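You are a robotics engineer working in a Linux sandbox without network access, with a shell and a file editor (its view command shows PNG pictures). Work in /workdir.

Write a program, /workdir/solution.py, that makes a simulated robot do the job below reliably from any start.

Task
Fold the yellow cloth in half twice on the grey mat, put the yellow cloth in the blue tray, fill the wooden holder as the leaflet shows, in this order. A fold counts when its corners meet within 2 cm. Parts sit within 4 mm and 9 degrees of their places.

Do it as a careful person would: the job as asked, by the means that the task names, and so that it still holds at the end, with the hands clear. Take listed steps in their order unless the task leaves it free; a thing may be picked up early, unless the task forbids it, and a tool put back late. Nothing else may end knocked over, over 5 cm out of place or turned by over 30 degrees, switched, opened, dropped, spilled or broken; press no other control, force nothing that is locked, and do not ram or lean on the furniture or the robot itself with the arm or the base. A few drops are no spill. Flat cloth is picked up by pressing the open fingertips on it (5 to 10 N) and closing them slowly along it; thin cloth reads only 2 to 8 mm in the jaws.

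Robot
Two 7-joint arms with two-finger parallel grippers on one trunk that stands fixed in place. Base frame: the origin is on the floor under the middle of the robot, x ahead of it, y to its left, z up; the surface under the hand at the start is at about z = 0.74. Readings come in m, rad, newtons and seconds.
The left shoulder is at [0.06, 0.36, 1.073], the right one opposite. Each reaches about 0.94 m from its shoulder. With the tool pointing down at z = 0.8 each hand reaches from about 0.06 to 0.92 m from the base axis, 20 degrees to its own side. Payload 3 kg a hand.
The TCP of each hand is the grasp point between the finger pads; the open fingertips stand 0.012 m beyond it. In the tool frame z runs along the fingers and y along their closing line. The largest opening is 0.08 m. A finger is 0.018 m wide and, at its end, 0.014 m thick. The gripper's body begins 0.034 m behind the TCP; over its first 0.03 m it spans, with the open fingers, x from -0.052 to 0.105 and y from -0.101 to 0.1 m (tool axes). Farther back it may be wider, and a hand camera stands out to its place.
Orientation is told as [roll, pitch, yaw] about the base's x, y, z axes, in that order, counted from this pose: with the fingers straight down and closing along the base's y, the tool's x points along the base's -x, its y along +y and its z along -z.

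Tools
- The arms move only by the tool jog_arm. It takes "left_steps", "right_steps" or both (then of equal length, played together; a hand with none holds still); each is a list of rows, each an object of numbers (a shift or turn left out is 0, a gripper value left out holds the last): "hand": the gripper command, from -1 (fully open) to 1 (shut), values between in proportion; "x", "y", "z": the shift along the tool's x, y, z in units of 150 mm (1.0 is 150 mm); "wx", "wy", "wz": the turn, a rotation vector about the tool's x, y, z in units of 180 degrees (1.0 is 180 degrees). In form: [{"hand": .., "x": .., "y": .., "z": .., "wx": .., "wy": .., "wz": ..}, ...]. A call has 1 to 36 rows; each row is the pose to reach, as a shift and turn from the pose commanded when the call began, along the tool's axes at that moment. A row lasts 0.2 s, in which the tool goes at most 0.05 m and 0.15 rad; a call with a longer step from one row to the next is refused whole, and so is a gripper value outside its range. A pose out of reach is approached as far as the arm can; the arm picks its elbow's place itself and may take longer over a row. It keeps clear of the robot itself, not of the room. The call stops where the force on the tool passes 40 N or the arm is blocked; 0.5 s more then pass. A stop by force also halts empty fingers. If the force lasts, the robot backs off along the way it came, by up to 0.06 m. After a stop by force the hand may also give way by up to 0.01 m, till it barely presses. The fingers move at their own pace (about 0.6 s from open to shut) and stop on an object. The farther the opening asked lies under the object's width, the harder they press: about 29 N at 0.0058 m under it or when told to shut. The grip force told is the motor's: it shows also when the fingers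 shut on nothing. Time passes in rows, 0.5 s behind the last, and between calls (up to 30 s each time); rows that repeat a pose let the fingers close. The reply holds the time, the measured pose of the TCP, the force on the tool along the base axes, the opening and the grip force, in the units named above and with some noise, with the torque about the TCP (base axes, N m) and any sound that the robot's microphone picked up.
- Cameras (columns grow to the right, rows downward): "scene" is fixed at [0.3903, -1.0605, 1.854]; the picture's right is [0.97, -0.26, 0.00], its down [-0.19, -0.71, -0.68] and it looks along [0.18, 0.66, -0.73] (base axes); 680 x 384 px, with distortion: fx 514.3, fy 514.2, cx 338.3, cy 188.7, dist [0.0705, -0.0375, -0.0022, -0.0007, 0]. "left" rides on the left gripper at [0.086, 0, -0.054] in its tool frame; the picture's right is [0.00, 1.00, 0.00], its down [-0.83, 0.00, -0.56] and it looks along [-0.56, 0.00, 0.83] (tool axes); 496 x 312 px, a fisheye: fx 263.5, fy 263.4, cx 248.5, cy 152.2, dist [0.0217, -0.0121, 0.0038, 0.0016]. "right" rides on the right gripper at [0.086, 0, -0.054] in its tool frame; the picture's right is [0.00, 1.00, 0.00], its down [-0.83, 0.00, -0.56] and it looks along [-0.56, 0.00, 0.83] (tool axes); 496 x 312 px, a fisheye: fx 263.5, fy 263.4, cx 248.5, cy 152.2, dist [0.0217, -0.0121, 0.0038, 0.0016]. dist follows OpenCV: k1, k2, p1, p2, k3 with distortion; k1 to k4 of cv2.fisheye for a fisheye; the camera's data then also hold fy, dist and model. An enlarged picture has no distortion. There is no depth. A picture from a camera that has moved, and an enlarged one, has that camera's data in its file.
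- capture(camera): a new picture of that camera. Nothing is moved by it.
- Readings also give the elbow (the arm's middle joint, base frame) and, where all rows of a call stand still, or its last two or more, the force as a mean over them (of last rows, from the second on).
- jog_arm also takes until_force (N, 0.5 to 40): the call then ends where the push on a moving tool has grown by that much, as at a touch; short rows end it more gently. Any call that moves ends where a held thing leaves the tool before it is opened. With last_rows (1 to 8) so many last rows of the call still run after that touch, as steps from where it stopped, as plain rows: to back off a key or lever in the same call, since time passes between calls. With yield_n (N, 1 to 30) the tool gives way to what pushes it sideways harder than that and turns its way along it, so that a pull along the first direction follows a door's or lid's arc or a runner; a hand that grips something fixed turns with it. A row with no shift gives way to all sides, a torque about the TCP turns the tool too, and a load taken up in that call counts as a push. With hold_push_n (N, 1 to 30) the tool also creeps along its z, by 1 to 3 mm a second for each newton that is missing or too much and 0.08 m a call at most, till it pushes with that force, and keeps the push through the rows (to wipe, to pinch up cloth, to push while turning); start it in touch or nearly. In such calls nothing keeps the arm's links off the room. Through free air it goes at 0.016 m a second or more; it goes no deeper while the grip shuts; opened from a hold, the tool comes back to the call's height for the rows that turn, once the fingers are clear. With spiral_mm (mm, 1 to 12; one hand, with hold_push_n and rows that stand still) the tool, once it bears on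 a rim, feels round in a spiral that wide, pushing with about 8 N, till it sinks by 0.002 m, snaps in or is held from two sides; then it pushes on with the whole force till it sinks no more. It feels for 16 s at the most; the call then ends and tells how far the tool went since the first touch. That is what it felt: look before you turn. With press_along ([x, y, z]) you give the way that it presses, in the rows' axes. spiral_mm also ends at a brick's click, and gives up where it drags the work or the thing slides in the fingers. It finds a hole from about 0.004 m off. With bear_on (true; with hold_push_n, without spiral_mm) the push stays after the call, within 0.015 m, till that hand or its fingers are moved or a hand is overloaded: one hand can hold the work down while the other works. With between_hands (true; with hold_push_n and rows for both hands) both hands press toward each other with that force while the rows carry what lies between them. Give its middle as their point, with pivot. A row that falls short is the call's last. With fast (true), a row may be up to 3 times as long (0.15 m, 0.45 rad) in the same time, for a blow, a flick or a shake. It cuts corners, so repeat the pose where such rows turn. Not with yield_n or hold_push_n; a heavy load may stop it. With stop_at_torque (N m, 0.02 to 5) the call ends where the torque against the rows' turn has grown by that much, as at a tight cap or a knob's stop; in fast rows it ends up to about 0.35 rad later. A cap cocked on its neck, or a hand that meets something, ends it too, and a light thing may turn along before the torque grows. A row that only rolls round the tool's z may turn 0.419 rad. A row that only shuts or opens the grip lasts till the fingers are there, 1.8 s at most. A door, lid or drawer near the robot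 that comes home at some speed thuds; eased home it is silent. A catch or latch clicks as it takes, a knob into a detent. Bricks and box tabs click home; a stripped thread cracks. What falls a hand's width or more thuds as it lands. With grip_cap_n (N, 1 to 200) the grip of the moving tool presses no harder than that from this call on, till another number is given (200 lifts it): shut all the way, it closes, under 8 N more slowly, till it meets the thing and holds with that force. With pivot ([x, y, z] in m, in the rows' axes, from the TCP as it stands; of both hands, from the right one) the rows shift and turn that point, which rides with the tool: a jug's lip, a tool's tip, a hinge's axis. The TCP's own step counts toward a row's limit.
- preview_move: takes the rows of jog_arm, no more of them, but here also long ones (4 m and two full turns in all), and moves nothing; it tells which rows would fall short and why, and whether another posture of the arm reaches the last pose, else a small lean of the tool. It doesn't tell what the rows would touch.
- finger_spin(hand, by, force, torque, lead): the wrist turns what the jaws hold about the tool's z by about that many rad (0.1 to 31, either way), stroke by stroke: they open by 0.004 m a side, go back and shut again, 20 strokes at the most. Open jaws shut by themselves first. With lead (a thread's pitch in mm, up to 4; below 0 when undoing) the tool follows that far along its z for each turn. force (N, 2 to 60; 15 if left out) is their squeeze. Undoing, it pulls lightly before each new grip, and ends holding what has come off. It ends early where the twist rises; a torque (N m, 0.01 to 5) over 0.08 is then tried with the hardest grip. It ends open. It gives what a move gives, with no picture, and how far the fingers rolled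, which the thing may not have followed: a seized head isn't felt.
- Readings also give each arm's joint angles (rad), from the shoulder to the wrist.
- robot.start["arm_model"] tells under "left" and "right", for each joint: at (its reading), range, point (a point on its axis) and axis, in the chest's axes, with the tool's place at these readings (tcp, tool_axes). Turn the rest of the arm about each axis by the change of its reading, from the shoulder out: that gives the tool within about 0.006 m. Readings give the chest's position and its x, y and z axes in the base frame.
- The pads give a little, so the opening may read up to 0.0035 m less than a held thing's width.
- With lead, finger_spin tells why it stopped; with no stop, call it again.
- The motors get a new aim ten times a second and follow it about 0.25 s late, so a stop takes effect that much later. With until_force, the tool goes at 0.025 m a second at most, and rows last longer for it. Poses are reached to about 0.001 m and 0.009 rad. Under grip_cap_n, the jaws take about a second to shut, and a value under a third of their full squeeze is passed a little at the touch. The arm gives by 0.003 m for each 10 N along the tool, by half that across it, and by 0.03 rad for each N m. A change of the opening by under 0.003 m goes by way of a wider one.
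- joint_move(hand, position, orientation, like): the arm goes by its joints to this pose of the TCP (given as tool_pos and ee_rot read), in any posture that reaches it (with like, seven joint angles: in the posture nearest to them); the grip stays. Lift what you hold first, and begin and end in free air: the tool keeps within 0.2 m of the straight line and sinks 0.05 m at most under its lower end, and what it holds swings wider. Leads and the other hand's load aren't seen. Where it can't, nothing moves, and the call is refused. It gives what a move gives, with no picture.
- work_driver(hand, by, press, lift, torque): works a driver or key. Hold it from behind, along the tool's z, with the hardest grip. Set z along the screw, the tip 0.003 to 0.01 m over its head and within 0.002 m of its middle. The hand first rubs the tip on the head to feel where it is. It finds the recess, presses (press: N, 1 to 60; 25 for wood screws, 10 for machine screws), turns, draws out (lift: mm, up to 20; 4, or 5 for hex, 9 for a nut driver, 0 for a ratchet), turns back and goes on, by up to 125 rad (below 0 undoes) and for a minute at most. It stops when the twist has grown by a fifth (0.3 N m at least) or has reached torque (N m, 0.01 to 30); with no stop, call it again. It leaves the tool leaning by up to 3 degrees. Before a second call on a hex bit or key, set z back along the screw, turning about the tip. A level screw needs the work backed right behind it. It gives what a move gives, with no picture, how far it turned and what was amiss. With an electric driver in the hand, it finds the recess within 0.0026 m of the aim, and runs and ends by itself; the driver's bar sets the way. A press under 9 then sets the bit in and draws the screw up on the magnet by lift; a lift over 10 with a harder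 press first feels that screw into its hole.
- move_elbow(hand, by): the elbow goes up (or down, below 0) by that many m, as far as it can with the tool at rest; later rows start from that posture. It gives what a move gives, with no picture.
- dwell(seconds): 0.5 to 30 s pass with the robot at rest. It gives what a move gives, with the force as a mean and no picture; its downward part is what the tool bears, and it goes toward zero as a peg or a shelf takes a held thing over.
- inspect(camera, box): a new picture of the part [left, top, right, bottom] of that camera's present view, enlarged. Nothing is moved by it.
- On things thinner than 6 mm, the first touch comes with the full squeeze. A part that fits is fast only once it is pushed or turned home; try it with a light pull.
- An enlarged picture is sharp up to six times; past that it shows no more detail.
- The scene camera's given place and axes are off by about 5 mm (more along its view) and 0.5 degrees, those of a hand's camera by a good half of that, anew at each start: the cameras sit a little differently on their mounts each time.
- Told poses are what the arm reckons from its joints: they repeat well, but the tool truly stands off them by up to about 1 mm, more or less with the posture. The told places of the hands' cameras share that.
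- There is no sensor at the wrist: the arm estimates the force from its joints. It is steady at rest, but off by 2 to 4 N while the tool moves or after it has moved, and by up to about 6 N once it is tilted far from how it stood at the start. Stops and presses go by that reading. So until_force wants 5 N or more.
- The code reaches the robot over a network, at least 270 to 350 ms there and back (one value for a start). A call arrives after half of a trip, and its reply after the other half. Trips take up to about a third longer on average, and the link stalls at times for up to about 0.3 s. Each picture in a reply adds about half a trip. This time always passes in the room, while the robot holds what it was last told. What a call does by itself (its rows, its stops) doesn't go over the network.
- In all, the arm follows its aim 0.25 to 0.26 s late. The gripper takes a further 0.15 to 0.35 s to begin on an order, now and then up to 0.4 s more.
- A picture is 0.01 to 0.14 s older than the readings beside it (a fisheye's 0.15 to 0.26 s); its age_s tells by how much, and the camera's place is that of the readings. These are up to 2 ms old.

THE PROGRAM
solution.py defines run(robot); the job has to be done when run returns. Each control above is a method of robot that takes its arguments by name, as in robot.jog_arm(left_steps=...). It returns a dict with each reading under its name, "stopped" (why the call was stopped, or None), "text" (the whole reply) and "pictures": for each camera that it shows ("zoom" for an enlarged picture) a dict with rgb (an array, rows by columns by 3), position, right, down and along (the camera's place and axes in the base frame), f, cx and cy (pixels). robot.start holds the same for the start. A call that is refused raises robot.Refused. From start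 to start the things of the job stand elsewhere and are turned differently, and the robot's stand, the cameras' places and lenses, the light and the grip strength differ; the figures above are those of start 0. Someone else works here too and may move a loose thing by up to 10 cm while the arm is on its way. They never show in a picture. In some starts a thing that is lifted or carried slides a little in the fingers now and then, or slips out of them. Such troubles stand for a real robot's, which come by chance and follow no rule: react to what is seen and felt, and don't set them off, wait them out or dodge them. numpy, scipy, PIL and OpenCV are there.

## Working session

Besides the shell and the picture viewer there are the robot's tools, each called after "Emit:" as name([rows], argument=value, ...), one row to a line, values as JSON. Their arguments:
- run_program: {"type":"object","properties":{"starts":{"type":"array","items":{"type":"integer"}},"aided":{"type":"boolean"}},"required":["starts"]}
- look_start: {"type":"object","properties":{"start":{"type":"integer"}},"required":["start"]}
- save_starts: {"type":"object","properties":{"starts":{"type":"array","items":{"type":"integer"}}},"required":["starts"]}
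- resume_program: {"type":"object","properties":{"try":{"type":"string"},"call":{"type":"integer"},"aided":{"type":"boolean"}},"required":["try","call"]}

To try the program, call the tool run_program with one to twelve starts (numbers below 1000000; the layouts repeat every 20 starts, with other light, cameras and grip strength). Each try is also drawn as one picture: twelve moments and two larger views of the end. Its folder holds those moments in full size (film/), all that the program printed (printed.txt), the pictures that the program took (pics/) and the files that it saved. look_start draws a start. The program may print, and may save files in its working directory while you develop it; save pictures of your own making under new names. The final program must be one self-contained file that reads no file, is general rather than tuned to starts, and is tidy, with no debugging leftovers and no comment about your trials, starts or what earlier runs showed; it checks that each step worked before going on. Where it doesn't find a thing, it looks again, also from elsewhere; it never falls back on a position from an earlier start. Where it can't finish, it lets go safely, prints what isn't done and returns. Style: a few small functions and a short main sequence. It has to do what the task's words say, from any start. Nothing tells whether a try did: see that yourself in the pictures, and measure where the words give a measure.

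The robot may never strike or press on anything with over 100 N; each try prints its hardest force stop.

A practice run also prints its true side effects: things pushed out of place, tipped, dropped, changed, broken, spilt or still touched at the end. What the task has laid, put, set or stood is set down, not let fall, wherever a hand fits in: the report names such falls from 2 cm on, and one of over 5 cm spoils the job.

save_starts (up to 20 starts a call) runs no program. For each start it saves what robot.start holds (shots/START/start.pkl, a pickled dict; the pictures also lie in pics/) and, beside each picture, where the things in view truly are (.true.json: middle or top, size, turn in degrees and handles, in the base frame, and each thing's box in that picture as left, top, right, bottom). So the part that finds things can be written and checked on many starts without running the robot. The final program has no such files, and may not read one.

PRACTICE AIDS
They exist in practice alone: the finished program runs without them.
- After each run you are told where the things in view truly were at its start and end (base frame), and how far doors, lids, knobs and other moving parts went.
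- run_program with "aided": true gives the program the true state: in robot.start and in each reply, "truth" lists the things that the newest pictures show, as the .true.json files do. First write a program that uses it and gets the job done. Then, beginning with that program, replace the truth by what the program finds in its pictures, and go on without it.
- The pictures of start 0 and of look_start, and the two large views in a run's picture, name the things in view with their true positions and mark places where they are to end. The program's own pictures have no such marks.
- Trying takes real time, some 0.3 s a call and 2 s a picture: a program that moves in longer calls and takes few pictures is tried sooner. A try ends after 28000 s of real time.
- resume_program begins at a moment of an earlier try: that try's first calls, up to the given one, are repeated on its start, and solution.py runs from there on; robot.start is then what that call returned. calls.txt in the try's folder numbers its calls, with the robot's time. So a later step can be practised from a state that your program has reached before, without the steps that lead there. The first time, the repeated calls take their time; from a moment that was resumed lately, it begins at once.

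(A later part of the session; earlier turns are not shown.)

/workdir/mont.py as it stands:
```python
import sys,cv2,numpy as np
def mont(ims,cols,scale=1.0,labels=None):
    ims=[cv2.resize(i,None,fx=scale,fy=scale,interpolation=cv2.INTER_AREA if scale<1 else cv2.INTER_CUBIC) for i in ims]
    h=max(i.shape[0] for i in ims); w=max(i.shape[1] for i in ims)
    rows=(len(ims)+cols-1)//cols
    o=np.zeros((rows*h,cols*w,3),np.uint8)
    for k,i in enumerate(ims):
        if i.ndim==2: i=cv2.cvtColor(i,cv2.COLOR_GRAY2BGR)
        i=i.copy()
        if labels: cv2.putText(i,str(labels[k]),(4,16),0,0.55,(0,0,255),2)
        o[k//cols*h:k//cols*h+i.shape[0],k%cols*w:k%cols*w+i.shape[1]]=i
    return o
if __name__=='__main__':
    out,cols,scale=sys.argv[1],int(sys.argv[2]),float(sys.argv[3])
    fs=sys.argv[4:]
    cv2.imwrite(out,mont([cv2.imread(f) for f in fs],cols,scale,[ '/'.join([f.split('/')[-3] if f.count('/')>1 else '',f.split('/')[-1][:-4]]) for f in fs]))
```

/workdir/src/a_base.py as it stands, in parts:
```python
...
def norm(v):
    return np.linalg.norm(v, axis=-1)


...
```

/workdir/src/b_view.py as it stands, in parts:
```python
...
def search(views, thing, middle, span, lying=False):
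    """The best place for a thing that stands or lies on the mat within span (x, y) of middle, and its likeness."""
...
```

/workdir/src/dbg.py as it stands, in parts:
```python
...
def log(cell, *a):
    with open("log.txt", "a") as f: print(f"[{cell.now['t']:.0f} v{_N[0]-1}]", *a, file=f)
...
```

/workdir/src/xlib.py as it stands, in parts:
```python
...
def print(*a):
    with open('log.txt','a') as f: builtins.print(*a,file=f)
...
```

View /workdir/v/b.png

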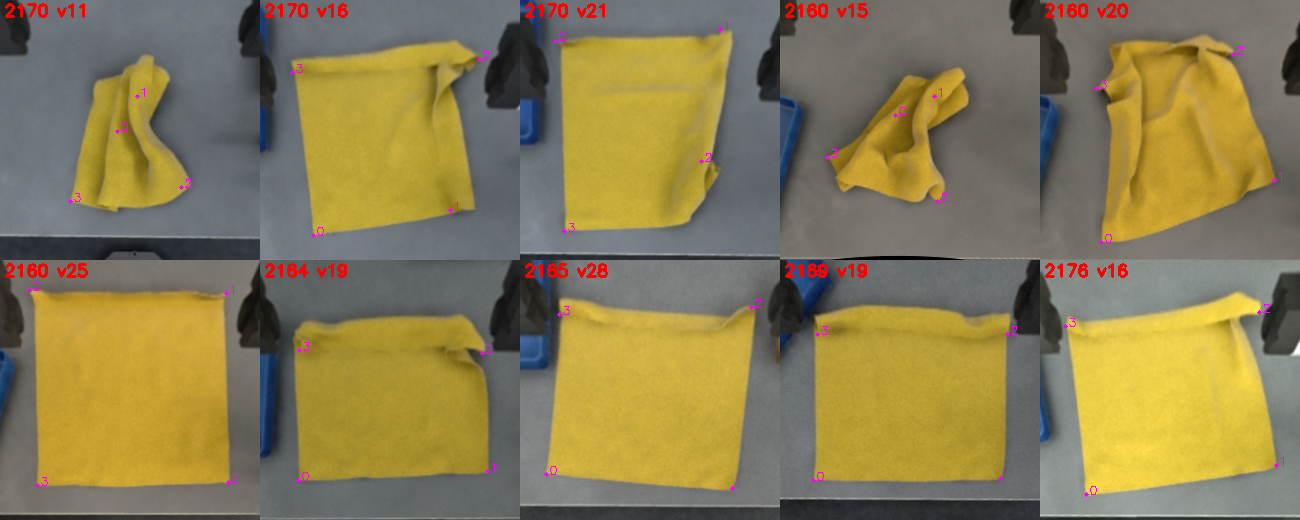

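View /workdir/v/a.png

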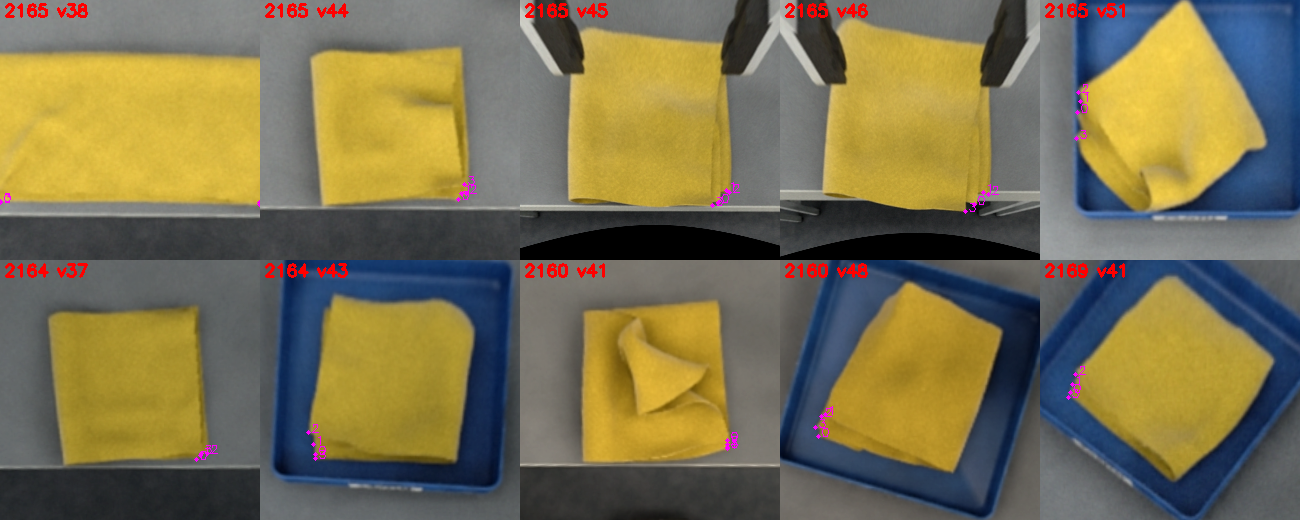

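```bash
cd /workdir && cat > rel.py <<'E'
"""rel.py run [starts]: corners relative to their mean from fold 2 on"""
import sys,glob,re
import numpy as np
for d in sorted(glob.glob(f'runs/{sys.argv[1]}_*')):
    if sys.argv[2:] and d.split('start')[1] not in sys.argv[2:]: continue
    print('==',d)
    for l in open(d+'/log.txt'):
        m=re.search(r'\| (.*?) top (\d+) open ([\d.]+) d (\d+) (\d+) (\d+)',l)
        if m and int(m[6])<70:
            c=np.array([[int(x) for x in p.split(',')] for p in m[1].split()]); mean=c.mean(0); mean[2]=c[:,2].min()
            w=l.split('] ')[1].split()[0]
            if w!='joints': print(f'{w:7}',' '.join('%3d,%3d,%2d ' % tuple(p) for p in (c-mean).round()),'z0',int(mean[2]),'max',m[6])
E
python3 rel.py 036 2160 2163 2164 2169 2173 2176
```

```text
== runs/036_start2160
laid     12,  3,28  -12, -7, 0   -8, -7, 2    9, 10,28  z0 1 max 39
opened    7,  1,20   -5, -2, 0   -1, -2, 2    0,  2,18  z0 1 max 24
LOOK      5,  1,11   -3, -1, 0    1, -1, 2   -2,  0, 3  z0 1 max 14
slid      2,  4,14   -2, -1, 0    0, -3, 2    0,  1, 3  z0 -1 max 15
slid      0,  4,17    0, -2, 0    0, -4, 5    0,  1, 7  z0 -5 max 18
SCOOP    -1,  4,10    1, -2, 0    0, -3, 3   -1,  1, 8  z0 34 max 12
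lifted    0,  4,10    0, -2, 0    0, -4, 3    0,  1, 9  z0 260 max 12
laid     -7, -1, 7    4, -1, 0    4,  1, 1    0,  1, 7  z0 36 max 13
opened   -9,  0, 6    5, -5, 1    6,  1, 0   -1,  3, 6  z0 22 max 16
LOOK    -12,  3, 0    8, -7,11    8, -1, 5   -4,  4, 5  z0 6 max 24
== runs/036_start2163
laid      8,  8,27  -11, -1,10  -10, -8, 0   12,  1,24  z0 1 max 36
opened    1,  5,12   -3, -1, 3   -2, -7, 0    5,  2,16  z0 1 max 20
LOOK      0,  4, 5   -2,  0, 5   -2, -6, 0    4,  2,14  z0 1 max 18
slid      3,  4, 5   -2, -1, 4   -5, -7, 0    5,  4,15  z0 1 max 21
slid      3,  4, 6   -2, -1, 5   -5, -6, 0    5,  3,15  z0 0 max 20
SCOOP     1,  4, 0    0, -1, 2   -1, -6, 1    1,  4, 3  z0 38 max 10
lifted    1,  4, 0    0, -2, 3   -1, -6, 2    1,  4, 3  z0 262 max 9
laid     -5, -2, 0    3,  2, 4    7,  2, 3   -6, -2, 2  z0 38 max 14
opened   -4, -3, 0    3,  3, 4    9,  4, 3   -7, -3, 0  z0 24 max 18
LOOK     -4, -3, 2    3,  3, 1    8,  2, 5   -6, -1, 0  z0 5 max 15
== runs/036_start2164
laid      7, 10,31   -9, -3, 4   -7,-11, 0   10,  5,30  z0 1 max 40
opened    0,  7,19   -2,  0, 4    0, -8, 0    4,  2,18  z0 1 max 24
LOOK     -4,  5, 4    0,  1, 4    2, -7, 0    2,  1,11  z0 1 max 14
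slid      0,  4, 5    0, -1, 5   -4, -8, 0    3,  4,13  z0 0 max 19
SCOOP     0,  4, 4    0, -1, 2    0,-10, 0    0,  6, 6  z0 34 max 17
lifted    0,  4, 3   -1, -1, 2   -1,-10, 0    1,  6, 6  z0 259 max 17
laid     -5, -4, 4    0,  0, 2   12,  8, 0   -7, -4, 5  z0 33 max 23
opened   -4, -2, 5    2,  0, 2   10,  7, 0   -8, -4, 5  z0 23 max 22
LOOK     -6, -1, 2    3,  0, 3   12,  3,11  -10, -1, 0  z0 5 max 25
== runs/036_start2169
laid      6,  8,32   -8,  0,11   -6,-12, 0    9,  4,31  z0 1 max 40
opened   -1,  5,17   -3,  1, 4    1, -7, 0    3,  1,18  z0 1 max 21
LOOK     -4,  4, 8   -2,  2, 7    2, -6, 0    3,  2,15  z0 1 max 17
slid      0,  3, 9    0,  1, 9   -4, -9, 0    4,  5,17  z0 0 max 23
SCOOP     0,  3, 6   -1,  0, 4    0, -9, 0    1,  6, 6  z0 35 max 16
lifted    0,  3, 6    0,  0, 5    0, -9, 0    0,  6, 6  z0 261 max 16
laid     -5,  0, 3    1,  0, 3   11, -1, 0   -8,  1, 3  z0 38 max 19
opened   -5,  0, 4    2,  0, 2   10, -1, 0   -8,  0, 4  z0 21 max 18
LOOK     -4,  2, 1    3, -1, 2    9, -5, 8   -8,  4, 0  z0 5 max 21
== runs/036_start2173
laid      8,  7,30  -11,  1, 8   -6, -9, 0   10,  2,30  z0 1 max 37
opened    0,  1,13   -6,  5, 5    0, -4, 0    6, -1,16  z0 1 max 17
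LOOK     -1,  0, 5   -5,  5, 4    0, -4, 0    6, -1,15  z0 1 max 17
slid     -1,  4, 7   -1,  4, 5   -4, -6, 0    5, -2,17  z0 0 max 20
slid     -1,  4, 8    0,  4, 6   -3, -7, 0    5, -2,18  z0 -1 max 20
SCOOP     0,  4, 5    0,  4, 2    0, -7, 0    1,  0, 4  z0 36 max 12
lifted    0,  4, 4    0,  4, 1    0, -7, 0    1,  0, 3  z0 263 max 12
laid     -3, -4, 2    0, -2, 0    5,  7, 1   -3, -2, 2  z0 38 max 14
opened   -3, -4, 2    1, -2, 0    5,  8, 0   -2, -2, 1  z0 25 max 14
LOOK     -4, -2, 1    2, -2, 3    7,  6, 6   -4,  0, 0  z0 5 max 14
== runs/036_start2176
laid      7, 10,32   -7, -1, 6  -11,-11, 0   10,  2,31  z0 1 max 42
opened   -1,  4,14    1,  4, 5   -3, -6, 0    3, -2,14  z0 1 max 17
LOOK     -3,  3, 6    2,  4, 3   -2, -5, 0    4, -1,12  z0 1 max 14
slid     -2,  7, 5    4, -2, 3   -4, -7, 0    2,  2,13  z0 1 max 17
slid     -2,  6, 8    4, -2, 5   -4, -7, 0    2,  2,16  z0 -1 max 19
SCOOP     0,  4, 3    0,  0, 0   -1, -3, 2    2, -1, 2  z0 30 max 7
lifted    0,  4, 3    0,  0, 0   -1, -4, 2    2,  0, 2  z0 256 max 7
laid     -5, -6, 3    2,  1, 0    4,  5, 3   -2, -1, 2  z0 30 max 14
opened   -4, -5, 3    4,  1, 0    4,  5, 2   -2, -2, 2  z0 15 max 13
LOOK     -5, -4, 1    4,  0, 3    4,  4, 7   -4, -1, 0  z0 5 max 13
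```

```bash
cd /workdir; tail -8 runs/036_start2167/calls.txt | cut -c1-260; tail -6 runs/036_start2168/calls.txt | cut -c1-260; grep -h "PINCH\|span" runs/036_*/log.txt | cut -c1-150; python3 lv.py 3 036/2167:9,10,11 036/2168:12,13,14
```

```text
26 50.7 s jog_arm
27 54.3 s jog_arm
28 55.9 s jog_arm
29 57.2 s dwell
30 60.7 s jog_arm
31 65.0 s jog_arm
32 65.3 s capture
33 65.9 s capture
42 86.5 s jog_arm
43 88.1 s jog_arm
44 91.7 s jog_arm
45 95.7 s jog_arm
46 96.0 s capture
47 96.5 s capture
[140 v17] PINCH [0.0029, 0.0026] | 652,120,1 681,61,1 558,42,37 573,224,5 top 68 open 0.22 d 66 127 196
[146 v17] span 0.1415 | 510,173,79 495,20,129 547,-3,348 538,204,310 top 371 open 0.13 d 162 211 324
[182 v22] PINCH [0.0026, 0.0029] | 490,206,39 587,-56,46 739,0,20 702,209,1 top 59 open 0.64 d 164 213 324
[190 v22] span 0.26389999999999997 | 550,242,348 548,-63,353 567,-63,91 536,206,89 top 367 open 0.08 d 262 263 399
[122 v16] PINCH [0.0023, 0.0027] | 718,46,1 781,16,1 705,-70,39 623,101,46 top 60 open 0.27 d 70 119 190
[129 v16] span 0.2662 | 624,216,82 650,-37,101 648,-47,343 649,249,355 top 360 open 0.09 d 242 255 383
[114 v16] PINCH [0.0027, 0.0031] | 800,124,3 859,68,1 748,3,38 729,200,51 top 63 open 0.3 d 81 115 198
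[121 v16] span 0.2641 | 700,236,97 672,-14,118 699,-36,348 700,268,357 top 370 open 0.09 d 233 252 371
[176 v21] PINCH [0.0025, 0.0036] | 713,115,8 777,83,1 705,-16,52 618,146,46 top 59 open 0.27 d 72 107 184
[184 v21] span 0.26990000000000003 | 596,159,81 602,-119,60 600,-157,354 600,141,356 top 361 open 0.08 d 276 279 418
[57 v10] PINCH [0.0027, 0.0035] | 721,131,4 766,77,1 657,44,42 641,197,44 top 65 open 0.25 d 70 111 179
[88 v13] PINCH [0.003, 0.0029] | 726,77,1 780,31,1 689,-32,55 663,169,45 top 60 open 0.29 d 71 120 203
[124 v16] PINCH [0.0029, 0.0022] | 692,12,1 748,-35,1 647,-92,43 617,84,42 top 57 open 0.27 d 73 112 182
[132 v16] span 0.2649 | 622,126,82 641,-133,81 649,-160,353 648,141,353 top 362 open 0.1 d 260 273 395
[85 v13] PINCH [0.0022, 0.0024] | 543,36,1 598,2,1 485,-84,50 464,108,42 top 60 open 0.28 d 65 114 193
[92 v13] span 0.2337 | 480,191,81 470,-23,113 493,-63,358 499,227,351 top 368 open 0.1 d 217 249 376
[133 v18] PINCH [0.0026, 0.0037] | 456,191,39 493,-25,65 682,-62,12 662,218,11 top 65 open 0.68 d 200 210 340
[140 v18] span 0.2572 | 500,233,347 500,-44,368 565,69,120 517,223,82 top 370 open 0.11 d 166 266 392
[92 v13] PINCH [0.0028, 0.0031] | 720,72,1 754,10,1 627,-37,38 652,171,46 top 70 open 0.33 d 71 128 210
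[100 v13] span 0.2652 | 648,168,82 637,-75,124 649,-95,347 649,208,354 top 374 open 0.1 d 224 247 373
[89 v13] PINCH [0.0021, 0.003] | 605,9,1 661,-28,1 564,-103,38 527,71,48 top 61 open 0.23 d 67 110 178
[96 v13] span 0.265 | 537,146,82 536,-100,110 549,-122,346 550,177,357 top 367 open 0.12 d 237 248 376
```

View /workdir/v/a.png

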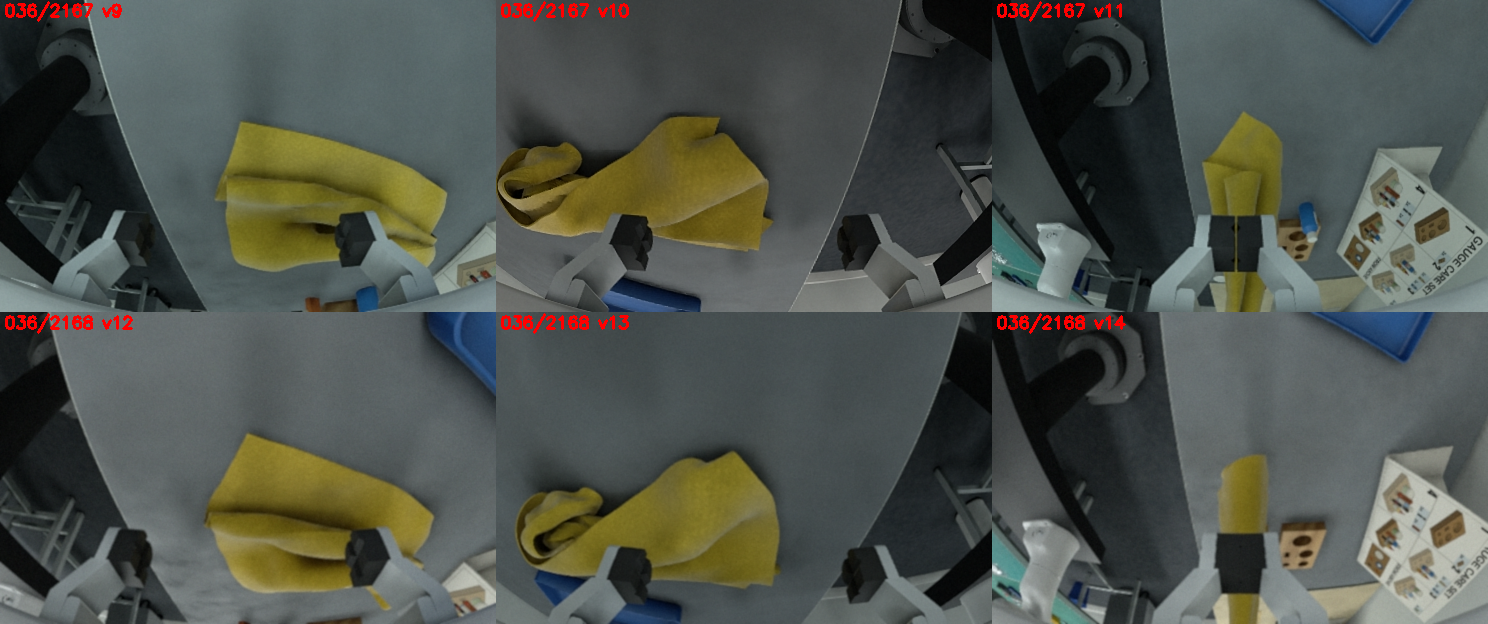

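```bash
cd /workdir; grep -H "in hand" runs/0{3,2}[0-9]_*/log.txt | sed -E 's#runs/##; s#/log.txt##; s/ +/ /g' | python3 -c "
import sys,re
import numpy as np
n=0
for l in sys.stdin:
    a=re.findall(r'\[([^\]]*)\]',l)
    d=np.array(a[1].split(),float); m=np.array(a[2].split(),float); t=np.array(a[3].split(),float) if len(a)>3 else np.zeros(3)
    n+=1
    if m[0]<.7*m[1] or np.linalg.norm(t)>.003: print(l.split(':')[0], (d[:3]*1e3).round(), d[4].round(), m.round(2), 'true',(t*1e3).round(), l.split()[-1], re.search(r'width (\S+)',l)[1])
print(n)"; for s in 2160 2164 2165; do grep -B3 -A4 "slipped" runs/036_start$s/log.txt | sed -E 's/ +/ /g' | cut -c1-210; echo; done
```

```text
031_start2121 [  6.   3. -23.] -20.0 [0.02 0.22] true [-1. -0. -0.] 1 0.048
031_start2123 [ 0. -1. -2.] -0.0 [0.11 0.41] true [ 2. -4. -1.] 0 0.0151
031_start2125 [ 1.  2. -0.] 2.0 [0.34 0.54] true [1. 2. 0.] 1 0.0213
031_start2139 [-4. -2.  2.] -13.0 [0.02 0.2 ] true [-1. -0.  1.] 0 0.048
035_start2140 [-6.  4. -7.] 7.0 [0.71 0.67] true [ 3. -1.  0.] 0 0.0247
035_start2141 [  3.   2. -25.] -28.0 [0.02 0.28] true [-2.  0. -0.] 1 0.048
035_start2145 [0. 1. 1.] 1.0 [0.24 0.52] true [ 1.  2. -0.] 0 0.0217
035_start2149 [-1. -2. -4.] -16.0 [0.06 0.17] true [ 1. -2.  1.] 1 0.048
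035_start2153 [0. 0. 2.] 1.0 [0.26 0.5 ] true [0. 1. 0.] 0 0.0214
035_start2159 [-2. -1.  2.] -12.0 [0.02 0.21] true [ 1. -0.  0.] 0 0.0475
036_start2165 [-7.  0. -3.] -12.0 [0.17 0.42] true [  4.   2. -19.] 8 0.0244
021_start2030 [  6.  -0. -12.] -17.0 [0.03 0.58] true [ 10.   4. -18.] 17 0.024
021_start2039 [-4. -2.  2.] -12.0 [0.02 0.22] true [ 1. -0.  0.] 0 0.048
022_start2044 [ -5.   0. -19.] -3.0 [0.31 0.58] true [ -3.  -1. -18.] 4 0.0242
022_start2059 [-3. -2.  2.] -12.0 [0.02 0.2 ] true [1. 1. 1.] 0 0.0479
023_start2079 [2. 1. 4.] 20.0 [0.12 0.27] true [ 0.  1. -0.] 0 0.0477
023_start2102 [0. 0. 2.] 1.0 [0.3  0.55] true [1. 1. 1.] 0 0.0216
74
[36 v8] seen cleaner bottle [ 0.5156 -0.1473 0.79 0. 0. ] 0.68 err [-0.4 0.7]
[46 v8] gripped 0.0213 [ 0.0012 -0.0004 0.0012 -0.1831 0.0414 -0.1567 -0.041 ] {'centre': [0.517, -0.149, 0.79], 'yaw': -96.0, 'tilt': 0, 'foot_top_z': [0.74, 0.84]}
[48 v8] STOP stopped in row 4 (right hand): the held thing left the tool; the commanded pose is now the measured one
[48 v8] TROUBLE the cleaner bottle slipped
[56 v9] seen cleaner bottle [ 0.5166 -0.1576 0.79 0. 0. ] 0.55 err [0.6 0.4]
[56 v9] seen deburring stone [ 0.5756 -0.1489 0.7775 48.2976 0. ] 0.83 err [0.6 0.1]
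[56 v9] plan deburring stone 4.38 [ 0. -24. 0.063] [ 0.57 -0.236 0.7775 0. 0. 0. ] [ 0.5756 -0.1489 0.803 48.2976 -15.9663 -17.9186 0.043 ] [ 0.57 -0.236 0.803 0. -24. 0. 0. ]
[60 v10] seen deburring stone [ 0.5753 -0.1479 0.7775 51.7024 0. ] 0.83 err [0.3 1.1]
[69 v10] gripped 0.0245 [ 0.0002 0.0001 -0.0001 -0.1692 0.0245 -0.0285 -0.043 ] {'centre': [0.576, -0.149, 0.778], 'yaw': -39.0, 'tilt': 1, 'foot_top_z': [0.74, 0.815]}
[71 v10] STOP stopped in row 7 (right hand): the held thing left the tool; the commanded pose is now the measured one
[71 v10] TROUBLE the deburring stone slipped
[80 v11] seen deburring stone [ 0.6251 -0.1949 0.746 144.8125 90. ] 0.31 err [ 18.1 -12.9]
[80 v11] seen cleaner bottle [ 0.5162 -0.158 0.79 0. 0. ] 0.52 err [ 0.2 -0. ]
[80 v11] plan cleaner bottle 2.67 [60. 0. 0.091] [ 0.49 -0.196 0.79 0. 0. 0. ] [ 0.5162 -0.158 0.831 60. 0. 0. 0.041 ] [ 0.49 -0.196 0.831 60. 0. 0. 0. ]
[85 v12] seen deburring stone [ 0.6076 -0.1813 0.746 323.5557 90. ] 0.73 err [0.6 0.7]

[32 v8] seen deburring stone [ 0.788 -0.0783 0.7775 26.0347 0. ] 0.83 err [1. 0.7]
[40 v8] gripped 0.0248 [ 0.0001 0.0002 0.0005 -0.2516 0.258 0.1246 -0.043 ] {'centre': [0.787, -0.079, 0.778], 'yaw': -64.0, 'tilt': 0, 'foot_top_z': [0.74, 0.815]}
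[43 v8] STOP stopped in row 11 (right hand): the held thing left the tool; the commanded pose is now the measured one
[43 v8] TROUBLE the deburring stone slipped
[52 v9] seen deburring stone [ 0.7741 -0.1072 0.7775 51.2873 0. ] 0.83 err [1.1 0.8]
[54 v10] seen deburring stone [ 0.774 -0.1074 0.7775 48.2976 0. ] 0.83 err [1. 0.6]
[54 v10] plan deburring stone 6.96 [0. 0. 0.067] [ 0.704 -0.254 0.7775 0. 0. 180. ] [ 0.774 -0.1074 0.807 48.2976 0. 0. 0.043 ] [ 0.704 -0.254 0.807 180. 0. 0. 0. ]
[57 v11] seen deburring stone [ 0.7742 -0.1062 0.7775 50.3728 0. ] 0.83 err [1.2 1.8]

[37 v8] seen cleaner bottle [ 0.6254 -0.063 0.79 0. 0. ] 0.69 err [0.4 1. ]
[46 v8] gripped 0.0236 [ 0.0003 0.0001 0.0004 0.2752 -0.0568 -0.0995 -0.041 ] {'centre': [0.625, -0.065, 0.79], 'yaw': 98.0, 'tilt': 1, 'foot_top_z': [0.74, 0.84]}
[50 v8] STOP stopped in row 13 (right hand): the held thing left the tool; the commanded pose is now the measured one
[50 v8] TROUBLE the cleaner bottle slipped
[58 v9] seen cleaner bottle [ 0.6285 -0.182 0.79 0. 0. ] 0.04 err [-15.5 -16. ]
[58 v9] seen oil bottle [ 0.5966 -0.2395 0.787 0. 0. ] 0.7 err [ 0.6 -0.5]
[58 v9] plan oil bottle 2.96 [345. 0. 0.073] [ 0.698 -0.46 0.787 0. 0. 0. ] [ 0.5966 -0.2395 0.813 -15. 0. 0. 0.036 ] [ 0.698 -0.46 0.813 -15. 0. 0. 0. ]
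[62 v10] seen cleaner bottle [ 0.6443 -0.165 0.79 0. 0. ] 0.52 err [0.3 1. ]
```

```bash
cd /workdir && grep -H LOOK runs/03[456]_*/log.txt | python3 -c "
import sys,re
R=[]
for l in sys.stdin:
    m=re.search(r'LOOK \[(.*?)\] ([\d.]+) \| (.*?) top (\d+) open ([\d.]+) d (\d+) (\d+) (\d+)',l)
    if not m: continue
    s=sorted(map(float,m[1].split())); o=float(m[5])
    if int(m[6])<45:
        y=int(m[3].split()[0].split(',')[1]); k='strip' if o>.4 else 'tray' if y>.15e3 else 'packet'
        R.append((k,int(m[7] if k=='strip' else m[8]),s,round(float(m[2])/s[0]/s[1],2),l[5:8]+l[13:18]))
for k in('strip','packet','tray'): print(k,' | '.join(f'{r[1]}: {r[2][0]*1e3:.0f}x{r[2][1]*1e3:.0f} {r[3]}' for r in sorted(R) if r[0]==k))
"
```

```text
strip 9: 150x305 0.96 | 11: 149x305 0.96 | 12: 149x303 0.96 | 12: 152x305 0.94 | 13: 150x303 0.96 | 13: 150x303 0.96 | 13: 150x304 0.96 | 13: 150x306 0.95 | 13: 152x304 0.94 | 13: 154x308 0.93 | 14: 150x300 0.96 | 14: 150x305 0.95 | 15: 149x305 0.95 | 20: 150x305 0.96
packet 13: 153x153 0.94 | 14: 148x157 0.93 | 14: 150x157 0.93 | 14: 151x155 0.94 | 14: 152x156 0.94 | 15: 150x156 0.94 | 16: 151x160 0.93 | 16: 153x157 0.94 | 17: 150x157 0.94 | 17: 151x153 0.93 | 17: 152x156 0.94 | 18: 151x163 0.92 | 18: 152x154 0.94 | 21: 151x156 0.94
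tray 13: 154x158 0.94 | 14: 148x163 0.91 | 15: 152x168 0.89 | 20: 151x156 0.78 | 21: 151x156 0.86 | 21: 156x158 0.92 | 24: 142x175 0.87 | 25: 157x162 0.89 | 34: 136x172 0.9 | 35: 136x172 0.9 | 36: 156x169 0.9 | 36: 157x169 0.9 | 37: 154x170 0.9 | 37: 154x170 0.91 | 37: 155x176 0.89 | 38: 156x177 0.88 | 45: 162x178 0.82 | 47: 154x170 0.76 | 48: 153x169 0.77 | 58: 147x174 0.71 | 59: 120x174 0.72
```

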